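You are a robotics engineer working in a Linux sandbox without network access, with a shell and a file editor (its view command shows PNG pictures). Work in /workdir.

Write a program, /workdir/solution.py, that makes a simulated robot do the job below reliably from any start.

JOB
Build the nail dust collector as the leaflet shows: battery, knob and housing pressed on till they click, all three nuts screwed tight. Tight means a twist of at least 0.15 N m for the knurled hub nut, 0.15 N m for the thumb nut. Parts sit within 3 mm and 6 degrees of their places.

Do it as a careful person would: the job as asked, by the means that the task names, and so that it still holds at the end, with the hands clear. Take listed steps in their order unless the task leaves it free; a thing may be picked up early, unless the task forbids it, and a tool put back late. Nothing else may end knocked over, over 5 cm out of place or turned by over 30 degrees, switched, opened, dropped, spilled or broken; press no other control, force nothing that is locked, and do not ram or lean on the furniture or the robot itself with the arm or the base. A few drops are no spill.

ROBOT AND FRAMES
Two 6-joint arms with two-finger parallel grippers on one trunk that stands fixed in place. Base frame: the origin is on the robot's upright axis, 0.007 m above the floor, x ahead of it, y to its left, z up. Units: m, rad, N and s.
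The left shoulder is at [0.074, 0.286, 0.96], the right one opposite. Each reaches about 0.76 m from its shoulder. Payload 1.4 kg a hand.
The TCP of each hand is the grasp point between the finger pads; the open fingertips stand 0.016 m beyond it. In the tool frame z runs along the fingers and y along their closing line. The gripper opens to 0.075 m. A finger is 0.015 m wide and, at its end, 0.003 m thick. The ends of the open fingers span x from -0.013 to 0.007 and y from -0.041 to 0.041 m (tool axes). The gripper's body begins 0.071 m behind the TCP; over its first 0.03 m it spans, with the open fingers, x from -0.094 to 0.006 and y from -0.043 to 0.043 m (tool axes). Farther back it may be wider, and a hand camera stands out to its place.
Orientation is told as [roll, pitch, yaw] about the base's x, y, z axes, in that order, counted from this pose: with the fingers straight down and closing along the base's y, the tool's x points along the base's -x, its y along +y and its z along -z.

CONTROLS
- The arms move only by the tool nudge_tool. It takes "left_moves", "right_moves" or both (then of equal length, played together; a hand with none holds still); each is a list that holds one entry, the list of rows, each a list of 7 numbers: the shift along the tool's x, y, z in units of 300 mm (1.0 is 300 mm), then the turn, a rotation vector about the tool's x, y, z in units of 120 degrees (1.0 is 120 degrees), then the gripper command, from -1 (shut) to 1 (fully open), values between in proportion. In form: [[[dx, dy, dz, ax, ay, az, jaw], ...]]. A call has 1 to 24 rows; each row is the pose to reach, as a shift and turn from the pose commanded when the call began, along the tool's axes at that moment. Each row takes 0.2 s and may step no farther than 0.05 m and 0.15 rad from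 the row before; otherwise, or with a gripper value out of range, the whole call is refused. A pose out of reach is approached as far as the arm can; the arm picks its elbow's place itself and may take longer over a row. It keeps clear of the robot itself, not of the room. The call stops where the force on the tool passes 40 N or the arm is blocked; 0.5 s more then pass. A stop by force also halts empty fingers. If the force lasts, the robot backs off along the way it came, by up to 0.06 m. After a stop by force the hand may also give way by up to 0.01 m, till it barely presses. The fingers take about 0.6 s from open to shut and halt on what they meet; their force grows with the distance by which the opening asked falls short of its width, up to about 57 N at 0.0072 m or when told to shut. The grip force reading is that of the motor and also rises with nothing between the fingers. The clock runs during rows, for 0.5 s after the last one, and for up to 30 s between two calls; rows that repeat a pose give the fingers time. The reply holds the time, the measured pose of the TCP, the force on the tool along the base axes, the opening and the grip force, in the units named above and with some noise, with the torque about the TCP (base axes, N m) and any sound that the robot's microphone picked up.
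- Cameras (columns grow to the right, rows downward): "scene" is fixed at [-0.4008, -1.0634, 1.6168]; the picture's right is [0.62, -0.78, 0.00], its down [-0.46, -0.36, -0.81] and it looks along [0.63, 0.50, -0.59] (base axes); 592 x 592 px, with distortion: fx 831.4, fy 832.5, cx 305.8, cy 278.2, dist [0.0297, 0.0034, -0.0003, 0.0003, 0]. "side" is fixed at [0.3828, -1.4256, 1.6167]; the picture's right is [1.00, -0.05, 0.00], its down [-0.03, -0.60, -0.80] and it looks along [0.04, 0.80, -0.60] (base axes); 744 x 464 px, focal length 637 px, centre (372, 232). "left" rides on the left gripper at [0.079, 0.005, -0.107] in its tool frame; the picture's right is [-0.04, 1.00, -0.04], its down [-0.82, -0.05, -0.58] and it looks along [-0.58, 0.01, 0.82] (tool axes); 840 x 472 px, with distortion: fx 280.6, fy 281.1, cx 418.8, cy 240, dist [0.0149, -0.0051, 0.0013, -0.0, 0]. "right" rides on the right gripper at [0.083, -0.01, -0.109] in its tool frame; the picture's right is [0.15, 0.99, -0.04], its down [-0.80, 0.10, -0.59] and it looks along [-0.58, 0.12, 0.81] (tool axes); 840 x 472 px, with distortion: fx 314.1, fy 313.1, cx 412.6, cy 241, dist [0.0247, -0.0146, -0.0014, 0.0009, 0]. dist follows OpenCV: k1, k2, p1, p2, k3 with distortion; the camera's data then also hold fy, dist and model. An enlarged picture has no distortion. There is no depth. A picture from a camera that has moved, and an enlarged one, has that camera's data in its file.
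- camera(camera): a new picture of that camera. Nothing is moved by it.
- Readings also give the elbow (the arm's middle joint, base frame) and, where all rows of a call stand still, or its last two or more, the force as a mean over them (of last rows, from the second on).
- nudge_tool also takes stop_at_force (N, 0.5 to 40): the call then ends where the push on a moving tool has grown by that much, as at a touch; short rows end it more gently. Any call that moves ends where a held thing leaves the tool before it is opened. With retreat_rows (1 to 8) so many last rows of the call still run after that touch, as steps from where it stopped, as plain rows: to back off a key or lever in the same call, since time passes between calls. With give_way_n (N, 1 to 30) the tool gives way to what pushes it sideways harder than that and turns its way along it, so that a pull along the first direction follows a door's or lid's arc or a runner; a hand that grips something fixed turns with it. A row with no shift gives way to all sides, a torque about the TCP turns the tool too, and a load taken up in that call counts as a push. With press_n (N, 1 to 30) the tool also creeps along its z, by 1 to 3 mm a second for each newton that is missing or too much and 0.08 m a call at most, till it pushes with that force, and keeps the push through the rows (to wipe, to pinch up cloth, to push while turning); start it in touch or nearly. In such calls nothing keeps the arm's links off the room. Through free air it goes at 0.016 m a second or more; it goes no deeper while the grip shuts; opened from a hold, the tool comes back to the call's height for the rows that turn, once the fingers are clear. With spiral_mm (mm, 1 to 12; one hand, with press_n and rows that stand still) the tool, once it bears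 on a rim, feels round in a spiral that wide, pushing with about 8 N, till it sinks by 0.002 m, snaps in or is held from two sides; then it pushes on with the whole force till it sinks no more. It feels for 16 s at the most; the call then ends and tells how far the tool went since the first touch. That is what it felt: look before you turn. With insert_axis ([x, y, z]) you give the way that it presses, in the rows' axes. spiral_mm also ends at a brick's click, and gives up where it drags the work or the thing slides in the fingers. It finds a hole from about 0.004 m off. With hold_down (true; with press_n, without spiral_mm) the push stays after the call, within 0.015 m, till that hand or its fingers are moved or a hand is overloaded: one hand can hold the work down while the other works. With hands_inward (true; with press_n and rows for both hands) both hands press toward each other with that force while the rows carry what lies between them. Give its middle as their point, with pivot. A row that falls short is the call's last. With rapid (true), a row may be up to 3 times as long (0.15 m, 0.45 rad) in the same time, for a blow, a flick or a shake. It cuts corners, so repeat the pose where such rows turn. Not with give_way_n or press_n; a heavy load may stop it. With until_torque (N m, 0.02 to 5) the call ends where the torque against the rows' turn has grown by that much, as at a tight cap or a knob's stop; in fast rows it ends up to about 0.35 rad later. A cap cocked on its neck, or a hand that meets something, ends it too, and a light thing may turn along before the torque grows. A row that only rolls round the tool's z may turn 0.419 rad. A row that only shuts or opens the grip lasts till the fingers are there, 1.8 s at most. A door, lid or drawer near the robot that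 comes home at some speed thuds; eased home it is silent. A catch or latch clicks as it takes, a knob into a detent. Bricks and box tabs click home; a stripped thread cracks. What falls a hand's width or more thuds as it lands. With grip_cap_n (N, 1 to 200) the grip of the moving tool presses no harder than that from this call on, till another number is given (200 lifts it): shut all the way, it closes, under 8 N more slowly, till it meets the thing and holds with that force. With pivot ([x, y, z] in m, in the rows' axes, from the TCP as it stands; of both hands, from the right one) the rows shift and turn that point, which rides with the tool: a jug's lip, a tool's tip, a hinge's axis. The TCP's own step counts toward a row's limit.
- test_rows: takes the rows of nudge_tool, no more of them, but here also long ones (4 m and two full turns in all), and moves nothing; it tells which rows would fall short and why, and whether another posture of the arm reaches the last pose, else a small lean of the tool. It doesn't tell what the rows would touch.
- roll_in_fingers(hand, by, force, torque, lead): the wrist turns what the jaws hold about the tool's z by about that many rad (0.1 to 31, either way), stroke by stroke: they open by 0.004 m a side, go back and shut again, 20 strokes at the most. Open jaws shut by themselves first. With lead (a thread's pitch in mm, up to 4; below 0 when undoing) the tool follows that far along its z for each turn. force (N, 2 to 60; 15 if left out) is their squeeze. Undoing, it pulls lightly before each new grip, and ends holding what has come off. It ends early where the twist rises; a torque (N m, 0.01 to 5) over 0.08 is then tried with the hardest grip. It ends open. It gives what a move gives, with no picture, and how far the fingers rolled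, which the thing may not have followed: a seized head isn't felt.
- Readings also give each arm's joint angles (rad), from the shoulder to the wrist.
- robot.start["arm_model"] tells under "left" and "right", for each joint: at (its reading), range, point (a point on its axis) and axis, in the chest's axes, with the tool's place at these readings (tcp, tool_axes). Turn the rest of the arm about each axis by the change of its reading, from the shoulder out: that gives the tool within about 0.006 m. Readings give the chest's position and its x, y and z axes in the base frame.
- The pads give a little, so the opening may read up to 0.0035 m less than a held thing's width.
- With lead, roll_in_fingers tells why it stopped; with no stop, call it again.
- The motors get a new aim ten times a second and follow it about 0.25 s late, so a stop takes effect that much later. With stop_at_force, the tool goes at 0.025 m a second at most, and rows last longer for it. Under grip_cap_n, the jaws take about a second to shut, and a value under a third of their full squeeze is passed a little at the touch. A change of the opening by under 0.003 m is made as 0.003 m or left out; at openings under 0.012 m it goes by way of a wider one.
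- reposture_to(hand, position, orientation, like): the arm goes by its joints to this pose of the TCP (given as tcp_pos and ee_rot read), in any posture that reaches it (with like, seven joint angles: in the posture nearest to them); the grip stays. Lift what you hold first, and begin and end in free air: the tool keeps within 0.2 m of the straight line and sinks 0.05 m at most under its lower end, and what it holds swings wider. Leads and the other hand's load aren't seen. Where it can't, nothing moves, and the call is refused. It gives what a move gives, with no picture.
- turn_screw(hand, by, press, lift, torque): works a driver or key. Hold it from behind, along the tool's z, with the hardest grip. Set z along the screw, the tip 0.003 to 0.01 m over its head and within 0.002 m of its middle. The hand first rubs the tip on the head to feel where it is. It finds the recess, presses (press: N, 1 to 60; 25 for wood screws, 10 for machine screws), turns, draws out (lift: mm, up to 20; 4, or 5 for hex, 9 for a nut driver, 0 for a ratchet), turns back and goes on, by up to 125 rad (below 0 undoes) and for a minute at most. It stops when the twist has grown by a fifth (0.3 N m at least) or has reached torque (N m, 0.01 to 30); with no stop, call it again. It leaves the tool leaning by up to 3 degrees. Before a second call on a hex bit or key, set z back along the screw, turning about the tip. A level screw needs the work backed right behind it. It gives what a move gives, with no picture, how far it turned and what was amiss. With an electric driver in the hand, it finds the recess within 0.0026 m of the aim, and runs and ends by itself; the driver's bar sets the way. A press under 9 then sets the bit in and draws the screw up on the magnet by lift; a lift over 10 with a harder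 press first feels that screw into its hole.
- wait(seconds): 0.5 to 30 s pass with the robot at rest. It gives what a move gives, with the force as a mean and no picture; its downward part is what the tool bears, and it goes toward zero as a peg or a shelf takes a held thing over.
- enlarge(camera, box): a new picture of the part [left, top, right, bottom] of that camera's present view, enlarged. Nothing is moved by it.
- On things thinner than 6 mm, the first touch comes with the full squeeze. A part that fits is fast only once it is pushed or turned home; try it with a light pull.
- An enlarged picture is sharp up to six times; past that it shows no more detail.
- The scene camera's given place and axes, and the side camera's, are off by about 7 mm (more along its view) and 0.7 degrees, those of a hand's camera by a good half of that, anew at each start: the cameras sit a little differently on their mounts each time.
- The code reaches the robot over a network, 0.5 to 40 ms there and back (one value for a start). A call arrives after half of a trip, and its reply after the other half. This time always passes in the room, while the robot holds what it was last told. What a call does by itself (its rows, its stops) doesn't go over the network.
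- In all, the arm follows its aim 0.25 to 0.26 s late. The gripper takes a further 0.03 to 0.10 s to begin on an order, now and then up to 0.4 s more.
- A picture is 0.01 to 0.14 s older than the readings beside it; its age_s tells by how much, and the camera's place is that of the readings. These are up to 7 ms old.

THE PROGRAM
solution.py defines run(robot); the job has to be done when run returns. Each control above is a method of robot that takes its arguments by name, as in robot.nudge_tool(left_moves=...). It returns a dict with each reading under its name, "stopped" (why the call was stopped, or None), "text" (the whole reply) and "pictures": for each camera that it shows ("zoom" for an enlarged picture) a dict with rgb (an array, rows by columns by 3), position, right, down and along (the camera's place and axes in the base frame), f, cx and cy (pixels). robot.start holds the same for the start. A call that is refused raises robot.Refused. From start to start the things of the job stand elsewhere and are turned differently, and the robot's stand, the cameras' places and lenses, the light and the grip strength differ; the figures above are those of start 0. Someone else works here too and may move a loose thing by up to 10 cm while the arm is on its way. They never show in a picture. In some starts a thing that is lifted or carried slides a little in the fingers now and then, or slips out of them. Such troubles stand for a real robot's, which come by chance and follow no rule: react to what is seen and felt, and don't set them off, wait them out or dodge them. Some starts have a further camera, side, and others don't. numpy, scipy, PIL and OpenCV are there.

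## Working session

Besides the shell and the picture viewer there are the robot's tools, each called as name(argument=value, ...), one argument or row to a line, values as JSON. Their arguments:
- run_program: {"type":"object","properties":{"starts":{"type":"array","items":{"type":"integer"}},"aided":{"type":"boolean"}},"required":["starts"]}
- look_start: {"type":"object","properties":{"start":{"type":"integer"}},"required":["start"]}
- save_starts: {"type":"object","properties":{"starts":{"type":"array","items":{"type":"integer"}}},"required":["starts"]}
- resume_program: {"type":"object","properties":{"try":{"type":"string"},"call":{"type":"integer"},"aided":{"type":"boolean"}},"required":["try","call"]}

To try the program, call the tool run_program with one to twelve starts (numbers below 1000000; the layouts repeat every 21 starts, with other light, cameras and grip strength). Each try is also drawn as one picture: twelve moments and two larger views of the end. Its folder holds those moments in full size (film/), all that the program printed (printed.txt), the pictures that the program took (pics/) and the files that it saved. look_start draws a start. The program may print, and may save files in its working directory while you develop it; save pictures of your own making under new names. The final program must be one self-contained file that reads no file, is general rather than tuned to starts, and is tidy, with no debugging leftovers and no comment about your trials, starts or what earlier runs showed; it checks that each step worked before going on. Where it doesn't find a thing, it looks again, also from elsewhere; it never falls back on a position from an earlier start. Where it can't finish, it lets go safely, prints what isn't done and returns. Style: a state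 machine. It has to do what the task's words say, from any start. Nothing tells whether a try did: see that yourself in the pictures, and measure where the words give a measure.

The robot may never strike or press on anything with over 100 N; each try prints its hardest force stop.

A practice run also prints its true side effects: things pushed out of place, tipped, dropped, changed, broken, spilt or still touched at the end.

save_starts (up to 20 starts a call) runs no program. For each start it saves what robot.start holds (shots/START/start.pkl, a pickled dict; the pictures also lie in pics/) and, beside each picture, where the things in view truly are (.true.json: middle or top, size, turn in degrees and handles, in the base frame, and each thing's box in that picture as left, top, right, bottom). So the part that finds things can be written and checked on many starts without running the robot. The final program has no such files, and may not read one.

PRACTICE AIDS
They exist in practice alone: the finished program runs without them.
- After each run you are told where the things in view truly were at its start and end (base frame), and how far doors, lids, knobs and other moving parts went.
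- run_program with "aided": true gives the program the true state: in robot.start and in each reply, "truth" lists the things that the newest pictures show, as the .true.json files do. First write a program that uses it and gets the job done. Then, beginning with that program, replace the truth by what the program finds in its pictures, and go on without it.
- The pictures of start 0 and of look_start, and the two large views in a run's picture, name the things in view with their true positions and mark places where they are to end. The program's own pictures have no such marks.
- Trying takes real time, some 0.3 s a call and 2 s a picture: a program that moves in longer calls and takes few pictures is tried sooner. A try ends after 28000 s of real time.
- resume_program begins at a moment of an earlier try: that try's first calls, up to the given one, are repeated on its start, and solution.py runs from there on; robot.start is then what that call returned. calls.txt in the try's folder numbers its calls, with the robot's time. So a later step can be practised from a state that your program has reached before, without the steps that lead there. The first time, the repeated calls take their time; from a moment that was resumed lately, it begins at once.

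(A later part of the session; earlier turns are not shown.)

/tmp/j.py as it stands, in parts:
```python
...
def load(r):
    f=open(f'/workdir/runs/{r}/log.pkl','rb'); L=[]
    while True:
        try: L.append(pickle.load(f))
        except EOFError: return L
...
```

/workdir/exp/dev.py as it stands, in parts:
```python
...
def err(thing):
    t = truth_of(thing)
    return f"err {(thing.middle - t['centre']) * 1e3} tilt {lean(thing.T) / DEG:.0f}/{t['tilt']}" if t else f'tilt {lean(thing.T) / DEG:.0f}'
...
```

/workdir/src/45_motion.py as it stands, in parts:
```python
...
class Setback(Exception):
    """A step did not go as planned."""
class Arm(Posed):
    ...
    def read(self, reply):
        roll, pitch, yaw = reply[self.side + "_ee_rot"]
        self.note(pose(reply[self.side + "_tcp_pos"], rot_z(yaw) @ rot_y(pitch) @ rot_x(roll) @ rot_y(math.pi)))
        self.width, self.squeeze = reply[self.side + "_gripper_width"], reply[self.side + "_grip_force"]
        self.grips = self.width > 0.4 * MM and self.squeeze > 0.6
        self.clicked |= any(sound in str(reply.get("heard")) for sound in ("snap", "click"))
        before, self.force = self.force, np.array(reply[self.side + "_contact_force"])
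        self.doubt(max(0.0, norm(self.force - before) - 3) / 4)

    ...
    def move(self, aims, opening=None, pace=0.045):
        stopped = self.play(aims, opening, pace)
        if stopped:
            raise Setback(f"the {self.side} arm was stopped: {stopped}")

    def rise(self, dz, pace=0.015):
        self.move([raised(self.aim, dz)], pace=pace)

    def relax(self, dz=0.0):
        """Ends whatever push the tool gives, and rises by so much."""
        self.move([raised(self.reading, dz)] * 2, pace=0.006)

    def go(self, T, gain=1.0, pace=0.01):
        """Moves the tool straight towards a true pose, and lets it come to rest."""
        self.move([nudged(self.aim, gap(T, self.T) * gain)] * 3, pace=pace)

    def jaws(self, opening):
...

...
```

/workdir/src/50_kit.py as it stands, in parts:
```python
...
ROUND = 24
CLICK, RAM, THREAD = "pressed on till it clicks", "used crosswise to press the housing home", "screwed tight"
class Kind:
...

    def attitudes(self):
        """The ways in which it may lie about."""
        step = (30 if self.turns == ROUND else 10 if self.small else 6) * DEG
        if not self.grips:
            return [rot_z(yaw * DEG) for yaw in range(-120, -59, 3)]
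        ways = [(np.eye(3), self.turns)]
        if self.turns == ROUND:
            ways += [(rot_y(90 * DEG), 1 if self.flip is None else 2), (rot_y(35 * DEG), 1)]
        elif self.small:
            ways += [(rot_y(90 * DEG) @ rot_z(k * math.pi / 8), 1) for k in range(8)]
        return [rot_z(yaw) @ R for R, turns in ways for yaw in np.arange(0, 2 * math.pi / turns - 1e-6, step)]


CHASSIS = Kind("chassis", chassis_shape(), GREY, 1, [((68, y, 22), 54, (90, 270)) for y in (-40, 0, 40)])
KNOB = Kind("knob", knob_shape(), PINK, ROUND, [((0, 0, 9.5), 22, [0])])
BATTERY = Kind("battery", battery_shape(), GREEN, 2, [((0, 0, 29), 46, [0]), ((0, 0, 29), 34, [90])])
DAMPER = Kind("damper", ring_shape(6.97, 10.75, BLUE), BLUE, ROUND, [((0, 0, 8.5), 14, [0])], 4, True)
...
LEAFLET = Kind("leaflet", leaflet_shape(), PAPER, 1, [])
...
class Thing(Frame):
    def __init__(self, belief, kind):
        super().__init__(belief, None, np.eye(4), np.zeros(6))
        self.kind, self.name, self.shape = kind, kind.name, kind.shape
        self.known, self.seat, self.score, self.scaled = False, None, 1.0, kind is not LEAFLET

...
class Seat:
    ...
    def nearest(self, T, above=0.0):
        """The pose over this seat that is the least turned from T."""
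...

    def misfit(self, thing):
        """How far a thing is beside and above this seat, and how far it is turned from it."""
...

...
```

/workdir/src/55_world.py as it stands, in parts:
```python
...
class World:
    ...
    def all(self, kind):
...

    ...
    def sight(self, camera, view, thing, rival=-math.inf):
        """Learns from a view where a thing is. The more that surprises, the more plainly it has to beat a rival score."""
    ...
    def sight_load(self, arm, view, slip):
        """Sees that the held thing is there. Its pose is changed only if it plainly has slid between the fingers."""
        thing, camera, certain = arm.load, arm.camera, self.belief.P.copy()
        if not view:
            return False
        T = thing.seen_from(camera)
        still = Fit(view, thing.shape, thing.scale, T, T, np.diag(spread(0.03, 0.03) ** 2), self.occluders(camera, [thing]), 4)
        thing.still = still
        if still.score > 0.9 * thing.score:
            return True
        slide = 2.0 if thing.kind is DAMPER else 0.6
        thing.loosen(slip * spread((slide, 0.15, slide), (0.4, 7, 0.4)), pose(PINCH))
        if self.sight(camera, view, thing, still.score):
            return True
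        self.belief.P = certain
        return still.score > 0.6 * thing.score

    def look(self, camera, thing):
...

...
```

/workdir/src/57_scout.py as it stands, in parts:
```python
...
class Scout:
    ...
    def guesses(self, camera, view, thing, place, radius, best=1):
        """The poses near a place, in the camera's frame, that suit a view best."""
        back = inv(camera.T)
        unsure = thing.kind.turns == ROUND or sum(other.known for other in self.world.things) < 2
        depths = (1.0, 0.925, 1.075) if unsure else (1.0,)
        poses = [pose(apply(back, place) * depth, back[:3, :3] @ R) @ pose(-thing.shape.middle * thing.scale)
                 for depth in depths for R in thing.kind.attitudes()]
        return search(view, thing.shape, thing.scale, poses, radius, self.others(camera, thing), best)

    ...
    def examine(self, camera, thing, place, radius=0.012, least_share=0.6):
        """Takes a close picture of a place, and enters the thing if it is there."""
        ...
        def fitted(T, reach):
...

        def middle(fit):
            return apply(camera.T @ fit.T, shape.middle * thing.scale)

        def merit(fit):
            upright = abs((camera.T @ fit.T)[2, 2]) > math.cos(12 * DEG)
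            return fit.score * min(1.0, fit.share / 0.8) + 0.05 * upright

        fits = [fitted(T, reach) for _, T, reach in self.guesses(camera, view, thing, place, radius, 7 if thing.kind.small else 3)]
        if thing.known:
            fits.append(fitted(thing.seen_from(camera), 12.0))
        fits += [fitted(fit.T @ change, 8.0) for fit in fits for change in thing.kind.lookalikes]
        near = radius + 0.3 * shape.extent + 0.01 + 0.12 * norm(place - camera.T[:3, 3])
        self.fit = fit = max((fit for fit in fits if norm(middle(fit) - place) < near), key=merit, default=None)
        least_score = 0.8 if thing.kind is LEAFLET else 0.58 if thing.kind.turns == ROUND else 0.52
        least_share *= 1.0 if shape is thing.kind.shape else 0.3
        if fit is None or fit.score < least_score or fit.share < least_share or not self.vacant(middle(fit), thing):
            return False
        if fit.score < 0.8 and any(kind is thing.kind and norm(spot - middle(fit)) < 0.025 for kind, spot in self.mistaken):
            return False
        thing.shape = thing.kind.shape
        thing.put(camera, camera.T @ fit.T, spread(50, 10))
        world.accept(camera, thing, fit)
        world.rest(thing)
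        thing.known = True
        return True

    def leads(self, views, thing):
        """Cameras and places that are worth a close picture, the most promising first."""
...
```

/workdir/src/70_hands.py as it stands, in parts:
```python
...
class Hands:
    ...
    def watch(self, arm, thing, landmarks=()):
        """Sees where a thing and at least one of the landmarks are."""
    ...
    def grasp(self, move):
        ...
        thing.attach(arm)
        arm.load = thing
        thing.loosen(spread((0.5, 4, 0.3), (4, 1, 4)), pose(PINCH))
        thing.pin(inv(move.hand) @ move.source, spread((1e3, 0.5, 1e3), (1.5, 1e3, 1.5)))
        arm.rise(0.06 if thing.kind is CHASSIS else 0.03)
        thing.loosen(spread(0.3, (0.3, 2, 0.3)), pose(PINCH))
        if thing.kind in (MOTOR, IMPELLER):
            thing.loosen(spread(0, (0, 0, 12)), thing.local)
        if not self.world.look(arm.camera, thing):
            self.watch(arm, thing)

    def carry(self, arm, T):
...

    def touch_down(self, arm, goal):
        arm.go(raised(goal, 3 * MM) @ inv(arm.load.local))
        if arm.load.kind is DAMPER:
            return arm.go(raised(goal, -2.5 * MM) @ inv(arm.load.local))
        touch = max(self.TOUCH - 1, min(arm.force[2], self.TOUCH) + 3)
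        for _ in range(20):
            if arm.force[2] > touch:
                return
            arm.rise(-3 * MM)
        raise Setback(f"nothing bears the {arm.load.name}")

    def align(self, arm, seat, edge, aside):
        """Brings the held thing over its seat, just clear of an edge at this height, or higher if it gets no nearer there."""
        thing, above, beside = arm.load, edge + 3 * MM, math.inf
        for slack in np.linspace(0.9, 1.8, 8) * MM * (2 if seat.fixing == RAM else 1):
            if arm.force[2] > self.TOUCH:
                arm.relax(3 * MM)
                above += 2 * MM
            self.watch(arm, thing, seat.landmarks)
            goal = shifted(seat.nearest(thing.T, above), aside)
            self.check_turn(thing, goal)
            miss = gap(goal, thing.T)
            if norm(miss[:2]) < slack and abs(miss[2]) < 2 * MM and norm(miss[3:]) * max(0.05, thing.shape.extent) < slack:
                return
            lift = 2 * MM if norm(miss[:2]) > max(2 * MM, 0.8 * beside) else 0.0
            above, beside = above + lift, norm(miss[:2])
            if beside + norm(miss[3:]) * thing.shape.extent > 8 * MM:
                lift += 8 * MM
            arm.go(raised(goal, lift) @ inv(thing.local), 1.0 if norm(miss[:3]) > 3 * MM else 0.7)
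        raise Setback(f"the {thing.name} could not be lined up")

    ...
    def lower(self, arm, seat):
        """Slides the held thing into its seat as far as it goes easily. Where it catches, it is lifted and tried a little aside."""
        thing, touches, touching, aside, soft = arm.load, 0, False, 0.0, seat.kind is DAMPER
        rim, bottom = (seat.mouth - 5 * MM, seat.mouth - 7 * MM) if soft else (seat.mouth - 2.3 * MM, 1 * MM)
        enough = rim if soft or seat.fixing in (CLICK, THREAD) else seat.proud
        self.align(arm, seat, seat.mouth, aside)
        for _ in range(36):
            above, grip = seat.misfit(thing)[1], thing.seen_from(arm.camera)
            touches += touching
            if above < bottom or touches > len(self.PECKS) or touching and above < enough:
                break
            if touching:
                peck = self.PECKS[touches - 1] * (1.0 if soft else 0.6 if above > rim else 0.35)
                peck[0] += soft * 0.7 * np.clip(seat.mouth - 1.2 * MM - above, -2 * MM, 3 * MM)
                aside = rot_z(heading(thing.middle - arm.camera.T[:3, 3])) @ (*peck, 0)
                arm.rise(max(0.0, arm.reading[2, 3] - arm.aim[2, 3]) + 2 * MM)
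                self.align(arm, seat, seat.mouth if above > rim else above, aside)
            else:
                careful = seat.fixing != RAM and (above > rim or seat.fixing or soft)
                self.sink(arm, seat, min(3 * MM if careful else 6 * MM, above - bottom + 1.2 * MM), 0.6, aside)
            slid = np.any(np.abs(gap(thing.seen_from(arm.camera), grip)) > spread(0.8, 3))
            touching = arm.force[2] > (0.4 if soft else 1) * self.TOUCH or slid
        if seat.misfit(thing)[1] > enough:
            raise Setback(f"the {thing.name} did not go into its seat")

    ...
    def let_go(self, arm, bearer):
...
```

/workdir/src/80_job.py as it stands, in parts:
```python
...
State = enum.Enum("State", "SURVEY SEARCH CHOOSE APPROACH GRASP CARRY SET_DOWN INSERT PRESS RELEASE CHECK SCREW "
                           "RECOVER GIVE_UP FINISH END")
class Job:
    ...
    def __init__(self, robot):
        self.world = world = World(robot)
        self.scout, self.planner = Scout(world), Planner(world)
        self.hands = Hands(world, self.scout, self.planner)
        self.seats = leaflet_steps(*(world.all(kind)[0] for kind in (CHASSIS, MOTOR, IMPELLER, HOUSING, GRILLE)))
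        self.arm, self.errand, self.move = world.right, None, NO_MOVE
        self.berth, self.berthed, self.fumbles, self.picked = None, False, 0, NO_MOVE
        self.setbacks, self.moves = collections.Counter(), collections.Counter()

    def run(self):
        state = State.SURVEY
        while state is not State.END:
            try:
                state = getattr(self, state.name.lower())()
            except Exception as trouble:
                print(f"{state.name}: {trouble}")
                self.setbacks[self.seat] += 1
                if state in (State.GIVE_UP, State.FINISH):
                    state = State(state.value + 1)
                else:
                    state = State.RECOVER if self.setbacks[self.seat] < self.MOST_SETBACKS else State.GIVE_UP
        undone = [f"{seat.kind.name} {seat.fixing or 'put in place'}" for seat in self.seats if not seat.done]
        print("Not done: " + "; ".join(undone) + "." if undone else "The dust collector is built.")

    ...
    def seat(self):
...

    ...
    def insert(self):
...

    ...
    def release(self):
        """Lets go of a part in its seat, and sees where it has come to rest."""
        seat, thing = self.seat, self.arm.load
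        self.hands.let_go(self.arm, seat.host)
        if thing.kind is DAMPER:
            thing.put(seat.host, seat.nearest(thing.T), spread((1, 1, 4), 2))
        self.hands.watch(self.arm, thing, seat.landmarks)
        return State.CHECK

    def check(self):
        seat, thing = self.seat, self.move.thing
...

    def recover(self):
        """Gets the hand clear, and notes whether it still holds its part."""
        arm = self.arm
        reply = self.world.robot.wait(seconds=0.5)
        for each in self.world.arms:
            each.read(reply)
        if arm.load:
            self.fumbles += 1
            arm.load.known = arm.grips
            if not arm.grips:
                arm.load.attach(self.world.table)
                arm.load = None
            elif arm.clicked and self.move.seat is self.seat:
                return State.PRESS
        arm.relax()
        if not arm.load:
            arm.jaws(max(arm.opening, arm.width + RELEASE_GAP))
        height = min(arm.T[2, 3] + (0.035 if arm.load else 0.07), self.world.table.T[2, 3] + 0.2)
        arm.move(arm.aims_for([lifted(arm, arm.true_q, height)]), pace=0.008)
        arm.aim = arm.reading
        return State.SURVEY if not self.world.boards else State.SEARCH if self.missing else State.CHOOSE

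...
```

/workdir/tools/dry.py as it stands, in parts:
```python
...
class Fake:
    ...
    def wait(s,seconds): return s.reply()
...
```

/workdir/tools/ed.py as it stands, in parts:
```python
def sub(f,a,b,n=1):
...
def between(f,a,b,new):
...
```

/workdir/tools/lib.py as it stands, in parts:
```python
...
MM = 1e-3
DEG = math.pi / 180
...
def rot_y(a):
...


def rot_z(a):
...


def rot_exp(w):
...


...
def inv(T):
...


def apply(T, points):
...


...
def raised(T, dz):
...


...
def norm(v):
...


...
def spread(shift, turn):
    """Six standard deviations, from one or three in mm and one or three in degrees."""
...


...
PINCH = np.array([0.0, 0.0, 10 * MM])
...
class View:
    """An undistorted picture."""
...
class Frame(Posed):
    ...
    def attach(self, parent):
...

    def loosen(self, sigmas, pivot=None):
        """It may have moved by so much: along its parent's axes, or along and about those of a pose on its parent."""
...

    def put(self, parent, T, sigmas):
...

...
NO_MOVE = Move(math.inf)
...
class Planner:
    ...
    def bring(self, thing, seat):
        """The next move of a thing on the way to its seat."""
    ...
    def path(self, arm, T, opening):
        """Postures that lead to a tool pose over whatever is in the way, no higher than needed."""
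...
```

```bash
cd /workdir && ./lg 024_222 56 85 'fit|SETB|STATE|CALL|NO|exam' | cut -c1-130; ./lg 024_222 83 102 'held|chassis' | cut -c1-130 | awk 'NR%1==0' | sed 's/sh .*err/err/' | tr '\n' ';' ; echo; ./lg 024_222 104 190 'fit|SETB|STATE|CALL|NO|exam' | cut -c1-110
```

```text
57 p42  fit [1.6 0.3 13.5 -1.5 -4.8 -0.] lag [-0.7 -0.7 0.6] F [2.4 -0.1 0.] 
59 p43  fit [-0.2 -1.1 13. -1.3 -3.6 -0.] lag [0. 0.1 0.6] F [-1.6 0.8 -0.1] 
61 p44  fit [0.3 -1.1 11.9 -2.1 -5. -0.] lag [-0.2 0.1 -1.2] F [0.2 0.3 0.3] 
63 p45  fit [-0.2 -1.3 8.9 -1.7 3.5 0.] lag [-0.1 0.2 -1.2] F [0.3 -0.1 0.3] 
65 p46  fit [0.2 -1.2 7.8 -1.4 3.9 0.] lag [-0.3 0.7 -2.8] F [0.5 -1.5 5.2] 
67 p47  fit [0.3 -1.2 7.7 -1.7 3.4 0.] lag [-0.5 1. -5.4] F [0.7 0.2 9.6] 
69 p48  fit [-1.2 -1.1 8.6 -1.6 6.4 0.] lag [0.2 0.8 -0.] F [3.2 0.2 -1.6] 
71 p49  fit [-0.1 -0.5 11.5 -2.5 -3.5 -0.] lag [0.4 1.1 1.6] F [-0.3 0.1 -0.8] 
73 p50  fit [0.7 -0.3 11.1 -2.9 -5.6 -0.] lag [-0.1 1.1 -0.8] F [0.4 0.1 -0.5] 
75 p51  fit [-1. 0.1 8.5 0.2 1. 0.] lag [1.1 1.1 -1.3] F [0.8 -0.6 0.8] 
77 p52  fit [-0.5 0.2 7.9 0.2 0.5 0.] lag [1.4 0.6 -3.3] F [-2.5 0.6 5.6] 
79 p53  fit [-0.3 0.2 7.6 1.1 2.3 0.] lag [1.9 0.8 -5.7] F [-1.4 0.3 9.2] 
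79 p53  STATE press knob 
81 p54  fit [-0.2 0.2 7.5 1.4 2.7 0.] lag [2.1 0.9 -7.6] F [0.1 0.7 14.8] 
83 p55  fit [-0.1 0.3 7.3 -0.6 -5.2 -0.] lag [2.4 0.5 -9.4] F [-1.1 0.6 18.6] 
85 p56  fit [-0. 0.3 7.1 -0.5 -6.9 -0.] lag [2.7 0.9 -11.1] F [0.5 -0.3 23.3] 
83 p55  sight r chassis ok 0.75 err [1.5 2.4 -1.5] tilt 0/0 ;83 p55  held knob ok 0.91/0.89 err [3.2 2.7 -3.1] tilt 0/1 ;85 p56  sight r chassis ok 0.75 err [1.5 2.4 -1.6] tilt 0/0 ;85 p56  held knob ok 0.91/0.89 err [3.4 2.6 -3.4] tilt 0/1 ;87 p57  sight r chassis ok 0.75 err [1.5 2.5 -1.6] tilt 0/0 ;87 p57  held knob ok 0.91/0.89 err [3.3 2.7 -3.2] tilt 0/1 ;89 p58  sight r chassis ok 0.75 err [1. 2.6 -1.7] tilt 0/0 ;89 p58  held knob ok 0.91/0.89 err [3.1 2.9 -3.8] tilt 0/1 ;91 p59  sight r chassis ok 0.74 err [0.3 2.6 -1.9] tilt 0/0 ;91 p59  held knob ok 0.91/0.89 err [3. 3.1 -4.9] tilt 0/1 ;93 p60  sight r chassis NO 0.73 err [0.3 2.6 -1.9] tilt 0/0 ;93 p60  held knob ok 0.91/0.89 err [1.8 3.3 -7.8] tilt 0/1 ;94 p61  sight r chassis ok 0.74 err [2.5 2.7 -2.] tilt 0/0 ;94 p61  held knob ok 0.90/0.89 err [4. 2.9 -4.] tilt 0/1 ;96 p62  sight r chassis ok 0.73 err [3. 3.1 -2.] tilt 0/0 ;96 p62  held knob ok 0.69/0.89 err [2.3 2.5 -2.] tilt 1/0 ;98 p63  sight r chassis ok 0.74 err [1.7 3.2 -2.] tilt 0/0 ;98 p63  held knob ok 0.90/0.89 err [2.1 2.7 -3.2] tilt 1/0 ;100 p64  sight r chassis ok 0.73 err [0.7 2.8 -2.3] tilt 0/0 ;100 p64  held knob ok 0.91/0.89 err [2.3 2.7 -4.9] tilt 0/0 ;102 p65  sight r chassis ok 0.72 err [0.1 3. -2.9] tilt 0/0 ;102 p65  held knob ok 0.91/0.89 err [2.5 3.1 -6.6] tilt 0/0 ;
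106 p65  STATE choose knob scale 0.992 cpu 32 real 277 
106 p65  STATE carry knob knob right cost 0.3 seat r 0.41 tilt 8 w 21 
107 p65  STATE insert knob 
108 p66  fit [-1.6 0.2 27.1 3.8 6.9 0.] lag [-0.7 0.2 -1.7] F [0.9 -0.9 0.2] 
110 p67  fit [0.2 -0.3 12.3 0.4 0.9 0.] lag [-0.9 0.5 -1.2] F [0.2 -0.2 0.7] 
112 p68  fit [-0.2 -0.2 10.2 0.7 2. 0.] lag [-0.7 0.4 -2.4] F [-0.1 -0.4 0.2] 
114 p69  fit [0.2 -0.2 5.7 -3.6 -4.5 -0.] lag [-1.3 0.2 -1.1] F [1.4 -0.5 -0.3] 
116 p70  fit [0.6 -0.1 3.8 -3. -4.4 -0.] lag [-1.2 0.2 -2.2] F [0.2 -0.3 0.5] 
118 p71  fit [0.7 0. 0.5 -0.1 -0.8 -0.] lag [-1.8 0.5 -1.9] F [0.8 0.1 -0.1] 
118 p71  STATE press knob 
120 p72  fit [1.1 -0. -0.5 0.6 -0.9 -0.] lag [-1.8 1. -3.2] F [-1.3 0.7 4.5] 
122 p73  fit [1.2 0.1 -0.8 0.3 -1.8 -0.] lag [-1.6 0.7 -5.2] F [1.2 -0.3 8.3] 
124 p74  fit [1.3 0. -1. 0.4 -3.3 -0.] lag [-1.3 1. -7.2] F [0.1 -0.1 13.7] 
126 p75  fit [1.4 0. -2. 1.4 5.6 0.] lag [-1.1 1. -8.3] F [1. -1.3 16.9] 
128 p76  fit [1.6 0.1 -2.1 -0.5 -2.1 -0.] lag [-1. 0.5 -10.3] F [0.6 -1.1 20.5] 
130 p77  fit [1.5 0. -2.2 2.5 -2.5 0.] lag [-0.6 1. -12.4] F [0.3 0.4 23.6] 
132 p78  fit [1.7 0. -2.3 2.8 -0.9 0.] lag [-0.6 1.1 -14.5] F [-2.1 -0.1 27.8] 
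134 p79  fit [2.1 0.2 -3.1 3.7 1.1 0.] lag [0.6 0.2 -15.3] F [-3.1 -1.1 28.7] 
136 p80  fit [2.6 0.4 -3.9 2.1 0.4 0.] lag [2.1 -0.6 -15.7] F [0.1 -1.8 29.6] 
138 p81  fit [3.2 0.4 -4.5 2.7 -1. -0.] lag [3.1 -0.5 -16.4] F [-0.6 -1.7 32.7] 
139 p81  SETBACK press no click was heard under the knob 
139 p81  STATE recover knob 
141 p81  CALL nudge_tool | None {'heard': 'snap'} 
142 p81  CALL nudge_tool | None {'heard': 'pop'} 
142 p81  STATE choose knob scale 0.992 cpu 35 real 336 
142 p81  STATE carry knob knob right cost 3.8 [355. -525.] r 0.41 tilt 8 w 21 
143 p81  STATE set_down knob 
152 p83  STATE choose knob scale 0.992 cpu 35 real 350 
152 p83  STATE approach knob knob right cost 0.2 seat r 0.37 tilt 7 w 22 
154 p84  exam right knob ok 0.82 sh 0.95 [355.2 -524.9 757.] err [0.7 -0.3 -2.] tilt 0/0 
156 p85  STATE grasp knob 
162 p87  STATE carry knob knob right cost 0.5 seat r 0.37 tilt 7 w 21 
163 p87  STATE insert knob 
164 p88  fit [0.8 1.4 29.7 1. -7.8 -0.] lag [-1.4 0.2 -3.] F [-2.2 1.4 0.6] 
166 p89  fit [0.2 0.7 13.4 3.3 2.8 0.] lag [-1.6 -0.3 -3.6] F [0.2 0.5 0.7] 
168 p90  fit [-0.6 0.9 9.3 3.5 3.5 0.] lag [-0.8 -0.8 -2.6] F [-2.1 0.2 0.] 
170 p91  fit [0.3 0. 6.8 -0.3 2.5 0.] lag [-1.3 -0.7 -3.3] F [0.1 -0.1 1.3] 
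172 p92  fit [0.2 -0.3 2.9 -0.2 1.6 0.] lag [-1.1 0.2 -2.3] F [-0.9 0.6 1.4] 
174 p93  fit [0.2 -0.2 0. 0. -0.9 -0.] lag [-1.1 0.1 -2.4] F [2.2 0. 3.] 
174 p93  STATE press knob 
176 p94  fit [0.5 -0.2 -0.4 0.4 -1.3 -0.] lag [-1. 0. -4.3] F [-1.7 0.8 5.5] 
178 p95  fit [0.8 -0.1 -0.7 0.2 -1.3 -0.] lag [-1.3 -0.5 -6.3] F [1.4 -0.5 10.9] 
180 p96  fit [0.9 -0.1 -0.9 0.6 -1.5 -0.] lag [-1.2 -0.4 -8.3] F [-1.4 0.7 14.1] 
181 p96  CALL nudge_tool | None {'heard': 'snap'} 
182 p97  fit [0.9 -0.1 -1.8 1. -1.9 -0.] lag [-0.9 -0.2 -9.7] F [1.1 -0.4 16.5] 
183 p97  STATE release knob 
187 p98  fit [0. -0. -0.5 2.7 7. 0.] lag [-1.5 -0.5 -0.1] F [-0.5 -1.7 -0.5] 
187 p98  STATE check knob 
187 p98  STATE choose battery scale 0.992 cpu 38 real 398 
187 p98  STATE approach battery battery right cost 8.4 [366.4 -481.] r 0.31 tilt 27 w 45 
189 p99  exam right battery ok 0.77 sh 0.99 [334.4 -434.8 769.8] err [4.3 -1.4 2.3] tilt 89/90 
```

```bash
cd /workdir && export OMP_NUM_THREADS=1 && cat tools/replay.py && sed -n 1,40p src/30_vision.py
```

```text
"""replay.py solution_file run_dir last_call: dumps every sight's inputs to /tmp/sights/run.pkl"""
import sys,os,pickle,cv2,importlib.util; sys.path.insert(0,'/workdir/tools'); import rlog
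def run(sol,d,last,hook=None):
    spec=importlib.util.spec_from_file_location('sol',sol); S=importlib.util.module_from_spec(spec); spec.loader.exec_module(S)
    L=rlog.load(d)
    def full(r):
        r=dict(r); r['pictures']={k:dict(p,rgb=cv2.imread(p['file'])[...,::-1]) for k,p in r['pictures'].items()}
        for p in r['pictures'].values(): p.pop('read')
        return r
    class R:
        start=full(L[0][2]); Refused=RuntimeError; i=0
        def __getattr__(s,name):
            def f(**kw):
                R.i+=1
                if R.i>min(last,len(L)-1) or L[R.i][0]!=name: print('stop at',R.i); raise S.Quit
                return full(L[R.i][2])
            return f
    os.makedirs('/tmp/rp/'+d,exist_ok=True); os.chdir('/tmp/rp/'+d)
    if hook: hook(S)
    S.run(R()); return S
if __name__=='__main__':
    out=[]
    def hook(S):
        @S.wrapm(S.World,'sight')
        def _(f,self,camera,view,thing,*a):
            e,_,c=self.expect(camera,thing); names={id(t.shape):t.name for t in self.things}; back=S.inv(camera.T)
            others=[(names[id(s)],sc,back@T) for s,sc,T in self.bodies([thing]) if id(s) in names]+[((round(a.width*1e3),a.camera is not camera),1.,back@a.T) for a in self.arms]
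            ok=f(self,camera,view,thing,*a)
            if thing.fit: out.append(dict(p=S.REC.pics,name=thing.name,scale=thing.scale,e=e,c=c,others=others,held=thing.parent is camera.parent,ok=ok,score=thing.fit.score,truth=S.truth_of(thing),cam=camera.T))
            return ok
    run(os.path.abspath(sys.argv[1]),sys.argv[2],int(sys.argv[3]),hook); os.makedirs('/tmp/sights',exist_ok=True); pickle.dump(out,open(f'/tmp/sights/{sys.argv[2]}.pkl','wb'))


# ---------------------------------------------------------------- pictures and edge fitting

def ramp(x, low, high):
    return np.clip((x - low) / (high - low), 0, 1)


def likeness(rgb, material):
    """How well colours suit a material (0 to 1), and a value that falls where the material ends."""
    r, g, b = np.moveaxis(np.log(rgb + 12), -1, 0)
    light = (r + g + b) / 3
    tint = np.maximum(np.abs(r - g), np.abs(b - g) * 0.8)
    if material == BLUE:
        value = b - (r + g) / 2
        return ramp(value, 0.3, 0.55) * ramp(b - g, 0.15, 0.3), value
    if material == PINK:
        return ramp(r - g, 0.1, 0.22) * ramp(b - g + 0.25 * (r - g), -0.05, 0.05), r - g + 0.5 * (b - g)
    if material == GREEN:
        return ramp(g - r, 0.14, 0.3) * ramp(g - b, -0.14, -0.03), g - r + 0.3 * (g - b)
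    if material == BRASS:
        return ramp(r - b, 0.3, 0.6), r - b
    if material == BLACK:
        return ramp(-light, -4.75, -4.25) * ramp(-tint, -0.4, -0.25), -light
    if material == SLATE:
        return ramp(-tint, -0.35, -0.2) * ramp(b - r, -0.35, -0.15), b - r - light
    if material == GREY:
        return ramp(-tint, -0.3, -0.17) * ramp(light, 3.9, 4.4) * ramp(b - r, -0.35, -0.2), None
    if material == WHITE:
        return ramp(-tint, -0.3, -0.17) * ramp(light, 4.0, 4.6), light
    if material == PAPER:
        return ramp(-tint, -0.22, -0.12) * ramp(light, 4.5, 4.9), None
    return np.ones_like(light), (-light if material == HOLE else None)


def contrast(inside, outside):
    step = inside - outside
    grey = step.mean(-1, keepdims=True)
    return np.sqrt(grey[..., 0] ** 2 + np.sum((step - grey) ** 2, -1))
```

```bash
cd /workdir && export OMP_NUM_THREADS=1 && python - <<'E'
import sys; sys.path.insert(0,'tools')
from ed import *
sub('src/45_motion.py','''        self.clicked |= any(sound in str(reply.get("heard")) for sound in ("snap", "click"))
''','''        heard = str(reply.get("heard"))
        self.clicked = (self.clicked or "snap" in heard or "click" in heard) and "pop" not in heard
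''')
between('src/50_kit.py','    def attitudes','\n\nCHASSIS = ','''    def attitudes(self, dropped):
        """The ways in which it may lie about. A large part that was dropped may lean on something."""
        step = (30 if self.turns == ROUND else 10 if self.small or dropped else 6) * DEG
        if not self.grips:
            return [rot_z(yaw * DEG) for yaw in range(-120, -59, 3)]
        ways = [(np.eye(3), self.turns)]
        if self.turns == ROUND:
            ways += [(rot_y(90 * DEG), 1 if self.flip is None else 2), (rot_y(35 * DEG), 1)]
        elif self.small:
            ways += [(rot_y(90 * DEG) @ rot_z(k * math.pi / 8), 1) for k in range(8)]
        elif dropped:
            ways += [(rot_exp(rot_z(k * math.pi / 3 / ring)[0] * 14 * DEG * ring), self.turns) for ring in (1, 2) for k in range(6 * ring)]
        return [rot_z(yaw) @ R for R, turns in ways for yaw in np.arange(0, 2 * math.pi / turns - 1e-6, step)]
''')
sub('src/50_kit.py','self.known, self.seat, self.score, self.scaled = False, None, 1.0, kind is not LEAFLET','self.known, self.dropped, self.seat, self.score, self.scaled = False, False, None, 1.0, kind is not LEAFLET')
sub('src/57_scout.py','thing.kind.attitudes()]','thing.kind.attitudes(thing.dropped)]')
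sub('src/57_scout.py','''        unsure = thing.kind.turns == ROUND or sum(''','''        unsure = thing.kind.turns == ROUND or thing.dropped and best > 1 or sum(''')
sub('src/57_scout.py','''        fits = [fitted(T, reach) for _, T, reach in self.guesses(camera, view, thing, place, radius, 7 if thing.kind.small else 3)]
''','''        guesses = self.guesses(camera, view, thing, place, radius, 7 if thing.kind.small or thing.dropped else 3)
        fits = [fitted(T, reach) for _, T, reach in guesses]
''')
sub('src/57_scout.py','        thing.known = True\n','        thing.known, thing.dropped = True, False\n')
sub('src/55_world.py','''        if self.sight(camera, view, thing, still.score):''','''        thing.loosen(spread((0, 0, 4 * (slip - 1)), 0), inv(arm.T))
        if self.sight(camera, view, thing, still.score):''')
sub('src/70_hands.py','''        if not self.world.look(arm.camera, thing):
            self.watch(arm, thing)
''','''        gripped = apply(inv(thing.local), PINCH)
        if not self.world.look(arm.camera, thing):
            self.watch(arm, thing)
        if norm(apply(thing.local, gripped) - PINCH) > (1.3 if thing.kind is DAMPER else 5) * MM:
            raise Setback(f"the {thing.name} has slid between the fingers")
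''')
between('src/70_hands.py','    def touch_down','    def align','''    def touch_down(self, arm, goal):
        arm.go(raised(goal, 3 * MM) @ inv(arm.load.local))
        if arm.load.kind is DAMPER:
            arm.go(raised(goal, -2.5 * MM) @ inv(arm.load.local))
        else:
            self.feel_down(arm)

    def feel_down(self, arm):
        touch = max(self.TOUCH - 1, min(arm.force[2], self.TOUCH) + 3)
        for _ in range(25):
            if arm.force[2] > touch:
                return
            arm.rise(-3 * MM)
        raise Setback(f"nothing bears the {arm.load.name}")

''')
sub('src/70_hands.py','''        rim, bottom = (seat.mouth - 5 * MM, seat.mouth - 7 * MM) if soft else (seat.mouth - 2.3 * MM, 1 * MM)
''','''        rim = seat.mouth - (5 if soft else 3.5 if seat.fixing == CLICK else 2.3) * MM
        bottom = rim - 2 * MM if soft else 1 * MM
''')
sub('src/80_job.py','''        self.hands.let_go(self.arm, seat.host)
        if thing.kind is DAMPER:
            thing.put(seat.host, seat.nearest(thing.T), spread((1, 1, 4), 2))
''','''        self.hands.let_go(self.arm, seat.host)
        if seat.fixing == CLICK:
            thing.put(seat.host, seat.nearest(thing.T), spread(0.4, 0.5))
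        else:
            above = 0.0 if thing.kind is DAMPER else max(0.0, seat.misfit(thing)[1])
            thing.put(seat.host, seat.nearest(thing.T, above), spread((0.7, 0.7, 4), 2))
''')
sub('src/80_job.py','''                self.setbacks[self.seat] += 1
''','''                self.setbacks[self.seat] += 1
                self.troubled = state
''')
sub('src/80_job.py','self.arm, self.errand, self.move = world.right, None, NO_MOVE','self.arm, self.errand, self.move, self.troubled = world.right, None, NO_MOVE, None')
between('src/80_job.py','    def recover','        if not arm.load:\n            arm.jaws(max','''    def recover(self):
        """Ends any push, lets go of a part that is no longer held well, and gets the hand clear."""
        arm, thing = self.arm, self.arm.load
        reply = self.world.robot.wait(seconds=1.0)
        for each in self.world.arms:
            each.read(reply)
        arm.relax()
        if thing:
            self.fumbles += 1
            unfit = self.troubled is State.GRASP or self.troubled is State.SET_DOWN and (self.fumbles > 2 or not thing.known)
            thing.known = arm.grips
            if arm.grips and arm.clicked and self.move.seat is self.seat:
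                return State.PRESS
            if arm.grips and unfit:
                self.hands.feel_down(arm)
            if unfit or not arm.grips:
                thing.attach(self.world.table)
                arm.load, thing.known, thing.dropped = None, False, True
''')
E
cat >> tools/rp.py <<'E'
def upgrade(m):
    """puts the present src's functions and methods into a replayed module"""
    import ast,glob
    src=''.join(open(f).read() for f in sorted(glob.glob('/workdir/src/*.py')))
    for n in ast.parse(src).body:
        if isinstance(n,ast.FunctionDef) and n.name not in('run','hand_shape'): exec(compile(ast.Module([n],[]),'new','exec'),m.__dict__)
        if isinstance(n,ast.ClassDef) and hasattr(m,n.name):
            for f in n.body:
                if isinstance(f,ast.FunctionDef) and 'super()' not in ast.unparse(f):
                    d={}; exec(compile(ast.Module([f],[]),'new','exec'),m.__dict__,d); setattr(getattr(m,n.name),f.name,d[f.name])
def view(m,name,call):
    import rlog
    r,s=name.split('_'); p=rlog.load(f'{r}_start{s}')[call][2]['pictures']['zoom']; return m.View(dict(p,rgb=cv2.imread(p['file'])[...,::-1]))
E
cat > /tmp/t2.py <<'E'
import sys,time; sys.path.insert(0,'/workdir/tools')
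import rp, numpy as np
m=rp.go('024_223',593); rp.upgrade(m)
J=m.JOB; w=J.world; P=J.planner
np.set_printoptions(precision=3,suppress=True)
for t in w.things: t.dropped=False
t=w.all(m.HOUSING)[0]; t.dropped=True
views={w.left.camera:rp.view(m,'024_223',585),w.right.camera:rp.view(m,'024_223',586),w.fixed[0]:rp.view(m,'024_223',587)}
t0=time.time()
for cam,pl in J.scout.leads(views,t): print(cam.name,pl,J.scout.score,time.time()-t0)
v=rp.view(m,'024_223',594); w.snap=lambda *a:v
t0=time.time(); print(J.scout.examine(w.right.camera,t,np.array([.5143,-.1262,.8083])),J.scout.fit.score,J.scout.fit.share,m.err(t),time.time()-t0)
if t.known:
    mv=P.bring(t,J.seat); print(mv.cost,mv.seat,mv.hand)
E
python /tmp/t2.py 2>&1 | tail -12
```

```text
INSERT: the housing is not where it was expected
CARRY: the right arm was stopped: stopped in row 8 (right hand): the held thing left the tool; the commanded pose is now the measured one
stop at 594
quit
right [ 0.515 -0.123  0.808] 0.4072955846786499 25.119624853134155
right [ 0.461 -0.412  0.735] 0.4058920741081238 25.119890451431274
scene [ 0.491 -0.187  0.842] 0.3916325271129608 25.119967460632324
True 0.8201886909967829 0.823170731707317 err [-1.741  9.714 -1.048] tilt 35/35 6.291069984436035
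4.70553359361026 None [[-0.174 -0.985 -0.005  0.468]
 [-0.985  0.174  0.005 -0.138]
 [-0.004  0.006 -1.     0.841]
 [ 0.     0.     0.     1.   ]]
```

```bash
cd /workdir && (./lg 024_215 258 272 'NO|exam|SETB|damper ok'; echo; ./lg 024_216 224 245 'NO|exam|SETB|damper ok'; echo;  ./lg 024_216 808 840 'NO|exam|SETB|sight'; echo; ./lg 024_226 140 176 'NO|exam|SETB|damper ok') | grep -v leaflet | cut -c1-140
```

```text
258 p121  exam left damper ok 0.95 sh 1.00 [540.5 381.9 749.8] err [-2. 5.1 -2.3] tilt 0/0 
260 p122  sight l damper ok 0.66 sh 0.94 su 2 [-0.2 -1. 0.3 3.2 12.9 51.1] err [-0.3 5. -2.4] tilt 0/0 
262 p123  sight l damper NO 0.15 sh 1.00 su 1 [0. 0. 0. 0. 0. 0.] err [-0.3 5. -2.4] tilt 0/0 
263 p124  sight l damper NO 0.21 sh 0.75 su 15 [0. 0. 0. 0. 0. 0.] err [-0.3 5. -2.4] tilt 0/0 
263 p124  SETBACK grasp the damper is not where it was expected 
272 p129  exam left damper ok 0.95 sh 1.00 [538.8 389.1 741.2] err [-1.4 6.3 -2.1] tilt 0/0 

225 p119  exam left damper ok 0.94 sh 1.00 [519. 157.8 761.9] err [-11.6 -5.6 -0.5] tilt 0/0 
227 p120  sight l damper NO 0.03 sh 1.00 su 5 [0. 0. 0. 0. 0. 0.] err [-31.6 -77.6 -0.5] tilt 0/0 
228 p121  exam left damper NO 0.25 sh 0.77 [509.4 151.4 761.5] 
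228 p121  SETBACK approach the damper is not where it was expected 
242 p131  exam left damper ok 0.93 sh 1.00 [525.1 221. 773.1] err [-12.4 -4.8 -0.6] tilt 0/0 

808 p327  sight r housing ok 0.85 sh 0.12 su 1 [0.4 0.5 0. -1. 0.9 -0.] err [-4.1 2.6 3.5] tilt 0/0 
808 p327  sight r chassis NO 0.80 sh 0.04 su 1 [0. 0. 0. 0. 0. 0.] err [-4.4 2.8 2.4] tilt 0/0 
808 p327  sight r grille NO 0.74 sh 0.73 su 0 [0. 0. 0. 0. 0. 0.] err [-4.2 2.9 2.8] tilt 1/0 
810 p328  sight r housing ok 0.85 sh 0.16 su 2 [0.1 0.1 0.4 -0.4 0.2 0.8] err [-4.1 2.6 3.5] tilt 0/0 
810 p328  sight r chassis NO 0.79 sh 0.04 su 1 [0. 0. 0. 0. 0. 0.] err [-4.3 2.8 2.4] tilt 0/0 
810 p328  sight r grille NO 0.73 sh 0.72 su 0 [0. 0. 0. 0. 0. 0.] err [-3.8 2.2 3.1] tilt 0/0 
814 p329  sight r housing NO 0.79 sh 0.06 su 0 [0. 0. 0. 0. 0. 0.] err [-4.1 2.6 3.5] tilt 0/0 
814 p329  sight r chassis NO 0.86 sh 0.03 su 0 [0. 0. 0. 0. 0. 0.] err [-4.3 2.8 2.4] tilt 0/0 
814 p329  sight r grille ok 0.74 sh 0.80 su 0 [-0.6 0.1 0.3 0.4 0.3 0.8] err [-3.3 2.5 3.2] tilt 0/0 
815 p330  sight r housing NO 0.81 sh 0.06 su 0 [0. 0. 0. 0. 0. 0.] err [-4. 2.6 3.5] tilt 0/0 
815 p330  sight r chassis NO 0.85 sh 0.03 su 0 [0. 0. 0. 0. 0. 0.] err [-4.3 2.8 2.4] tilt 0/0 
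815 p330  sight r grille ok 0.73 sh 0.80 su 0 [0. 0. -0.1 0.1 0.5 -0.7] err [-3.2 2.5 3.2] tilt 0/0 
815 p330  SETBACK release the chassis is not where it was expected 
824 p335  exam scene chassis ok 0.55 sh 0.36 [513.4 -140.2 824.1] err [-3.2 3.7 2.3] tilt 0/0 
827 p337  exam right grille ok 0.80 sh 0.73 [532.5 -96.1 841.3] err [-4.5 3.6 3.9] tilt 0/0 
829 p338  exam right thumb nut ok 0.84 sh 1.00 [425.2 -201.7 758.3] err [-1.4 2.7 2.3] tilt 0/0 
831 p339  sight r thumb nut ok 0.82 sh 1.00 su 0 [0.8 0.1 0.2 -0.6 2. -2.5] err [-1.7 2.3 2.] tilt 0/0 
833 p340  sight r thumb nut ok 0.76 sh 1.00 su 1 [-0.7 0.2 -0. 11.6 2.4 36.] err [-1.6 2.8 2.] tilt 1/0 
837 p341  sight r thumb nut ok 0.71 sh 0.71 su 0 [0.2 0. -0. 2.3 11.5 -0.6] err [-1.8 1.6 2.8] tilt 1/0 
839 p342  sight r housing ok 0.81 sh 0.21 su 4 [0.7 0.3 0.8 -5.4 7.1 0.7] err [-3.3 2.9 3.5] tilt 0/0 
839 p342  sight r grille ok 0.81 sh 0.60 su 3 [-0.2 -0.8 -0.4 -1.6 -4.3 0.7] err [-3.1 2.5 3.7] tilt 1/0 
839 p342  sight r chassis NO 0.66 sh 0.06 su 7 [0. 0. 0. 0. 0. 0.] err [-3.6 3. 2.5] tilt 0/0 

142 p75  exam right damper NO 0.01 sh 1.00 [624.2 -253.5 743.2] 
143 p76  sight r damper NO 0.02 sh 1.00 su 1 [0. 0. 0. 0. 0. 0.] err [17.2 69.5 0.2] tilt 0/0 
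144 p77  exam right damper NO 0.13 sh 0.90 [624.2 -253.5 743.2] 
144 p77  SETBACK approach the damper is not where it was expected 
153 p82  exam right damper ok 0.93 sh 0.71 [615.5 -326.3 731.7] err [3.7 -2.5 0.3] tilt 0/0 
155 p83  exam right damper ok 0.88 sh 1.00 [585.7 -61.4 750.5] err [3.1 2.7 0.6] tilt 0/0 
157 p84  sight r damper ok 0.87 sh 1.00 su 1 [0.1 1.8 -1.2 0.5 5. 8.6] err [1.9 3.1 1.2] tilt 0/0 
159 p85  sight r damper ok 0.80 sh 1.00 su 1 [1. -0.5 -0.3 -6.4 6. -11.3] err [1.9 2.4 1.3] tilt 1/0 
164 p86  sight r damper NO 0.40 sh 0.66 su 9 [0. 0. 0. 0. 0. 0.] err [3.1 1.6 1.2] tilt 1/0 
165 p87  sight r damper NO 0.40 sh 0.66 su 4 [0. 0. 0. 0. 0. 0.] err [2.6 0.7 2.3] tilt 1/0 
165 p87  held damper NO 0.28/0.80 err [2.6 0.7 2.3] tilt 1/0 
166 p88  sight r damper NO 0.48 sh 0.75 su 8 [0. 0. 0. 0. 0. 0.] err [2.3 0.9 1.3] tilt 1/0 
166 p88  held damper NO 0.33/0.80 err [2.3 0.9 1.3] tilt 1/0 
166 p88  SETBACK grasp the damper is not where it was expected 
171 p89  sight r damper NO 0.52 sh 0.67 su 3 [0. 0. 0. 0. 0. 0.] err [1.7 2.4 0.5] tilt 0/1 
171 p89  held damper NO 0.43/0.80 err [1.7 2.4 0.5] tilt 0/1 
172 p90  sight r damper ok 0.51 sh 0.66 su 1 [-0.5 -0. -0.1 8.5 -3.1 -4.8] err [2.1 2.6 0.9] tilt 0/1 
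172 p90  held damper ok 0.39/0.51 err [2.1 2.6 0.9] tilt 0/1 
```

```bash
cd /workdir && export OMP_NUM_THREADS=1 && python tools/show.py 024_start215 3 480 121 122 123 && cp /tmp/m.png /tmp/m1.png && python tools/show.py 024_start226 3 480 85 86 86r && cp /tmp/m.png /tmp/m2.png && python tools/show.py 024_start216 3 480 328 329 330 && python -c "
import cv2,numpy as np
cv2.imwrite('/tmp/m.png',np.vstack([cv2.imread(f) for f in ('/tmp/m1.png','/tmp/m2.png','/tmp/m.png')]))"; sed -n 40,135p src/30_vision.py
```

```text
def edge_response(inside, outside, material, step):
    """How much two colours look like the inside and the outside of an edge of that material (0 to 1)."""
    strength = (step / (3.0 + 0.02 * (inside + outside).mean(-1))) ** 2
    suits, value = likeness(inside, material)
    response = strength / (strength + 2) * (0.25 + 0.75 * suits)
    if value is not None:
        response *= 0.15 + 0.85 * ramp(value - likeness(outside, material)[1], -0.02, 0.04)
    return response


class View:
    """An undistorted picture."""

    def __init__(self, picture):
        self.rgb = picture["rgb"].astype(np.float32)
        self.f = picture["f"]
        self.centre = np.array([picture["cx"], picture["cy"]]) - 0.5
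        self.size = np.array(self.rgb.shape[1::-1])
        self.blurred = {}

    def project(self, points):
        return points[..., :2] / np.maximum(points[..., 2:], 1e-3) * self.f + self.centre

    def ray(self, uv):
        return np.append((np.asarray(uv) - self.centre) / self.f, 1.0)

    def contains(self, uv, border=3):
        return np.all((uv > border) & (uv < self.size - 1 - border), -1)

    def colours(self, uv, blur):
        blur = round(blur, 1)
        if blur not in self.blurred:
            self.blurred[blur] = cv2.GaussianBlur(self.rgb, (0, 0), blur)
        return cv2.remap(self.blurred[blur], uv.astype(np.float32), None, cv2.INTER_LINEAR,
                         borderMode=cv2.BORDER_REPLICATE)


class Outline:
    """The edge points of a shape that a view shows. T and the others' poses are in the camera's frame."""

    def __init__(self, view, shape, scale, T, others=(), most=400, clip=True):
        eye = inv(T)[:3, 3] / scale
        points, across, material, shown = shape.outline(eye)
        self.share = 1 / max(shown.sum(), 1)
        seen = apply(T, points * scale)
        shown &= seen[:, 2] > 0.03
        if clip:
            shown &= view.contains(view.project(seen))
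        index = np.flatnonzero(shown)[:3 * most]
        self.share *= shown.sum() / max(len(index), 1)
        points, across, material = points[index], across[index], material[index]
        reach = np.linalg.norm(points - eye, axis=1)
        hidden, behind = np.zeros(len(index), bool), None
        for side in (-0.3 * MM, 0.5 * MM):
            probe = points + across * side
            hits, materials = [shape.hits(eye, probe)], [shape.materials]
            solid = np.flatnonzero(shape.owner[index] >= 0)
            hits[0][shape.owner[index][solid], solid] = np.inf
            probe = apply(T, probe * scale)
            for other, other_scale, other_T in others:
                middle = apply(other_T, other.middle * other_scale)
                if len(index) and np.linalg.norm(np.cross(unit(probe), middle), axis=1).min() < other.extent * other_scale:
                    back = inv(other_T)
                    hits.append(other.hits(back[:3, 3] / other_scale, apply(back, probe) / other_scale))
                    materials.append(other.materials)
            hits = np.vstack(hits)
            nearest = (hits.min(0) - 1) * reach
            hidden |= nearest < np.where(shape.owner[index] < 0, -3 * MM, -1.2 * MM)
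            behind = np.where(np.isfinite(nearest), np.concatenate(materials)[hits.argmin(0)], -1)
        material = np.where(behind == material, CREASE, material)
        self.share *= np.sum(~hidden)
        keep = np.flatnonzero(~hidden & (shape.creases | (material != CREASE)))[:most]
        self.index, self.points, self.material = index[keep], points[keep] * scale, material[keep]
        self.weight = np.where(self.material == CREASE, 0.4, np.where(self.material == STEEL, 0.6, 1.0))
        self.uv = view.project(apply(T, self.points))
        along = view.project(apply(T, self.points + shape.tangent[self.index] * 1e-4)) - self.uv
        out = view.project(apply(T, self.points + across[keep] * 1e-4)) - self.uv
        normal = unit(along[:, ::-1] * (1, -1))
        self.normal = normal * np.sign(np.sum(normal * out, 1) + 1e-12)[:, None]


def edge_candidates(view, outline, step, count, depth):
    """Along each point's normal, the four best edges: their distances in pixels and their responses."""
    n = outline.normal
    uv = outline.uv[:, None] + n[:, None] * (np.arange(-count - depth, count + depth + 1) * step)[None, :, None]
    sideways = (n[:, ::-1] * (1, -1))[:, None] * step * 1.7
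    colours = sum(view.colours(uv + sideways * k, 0.8 * step) for k in (-1, 0, 1)) / 3
    slope = contrast(colours[:, :-2], colours[:, 2:])[:, depth - 2:depth + 2 * count + 1]
    before, here, after = slope[:, :-2], slope[:, 1:-1], slope[:, 2:]
    response = np.zeros_like(here)
    for material in np.unique(outline.material):
        rows = outline.material == material
        response[rows] = edge_response(colours[rows, :-2 * depth], colours[rows, 2 * depth:], material, 1.5 * here[rows])
    response *= (here >= before) & (here > after)
```

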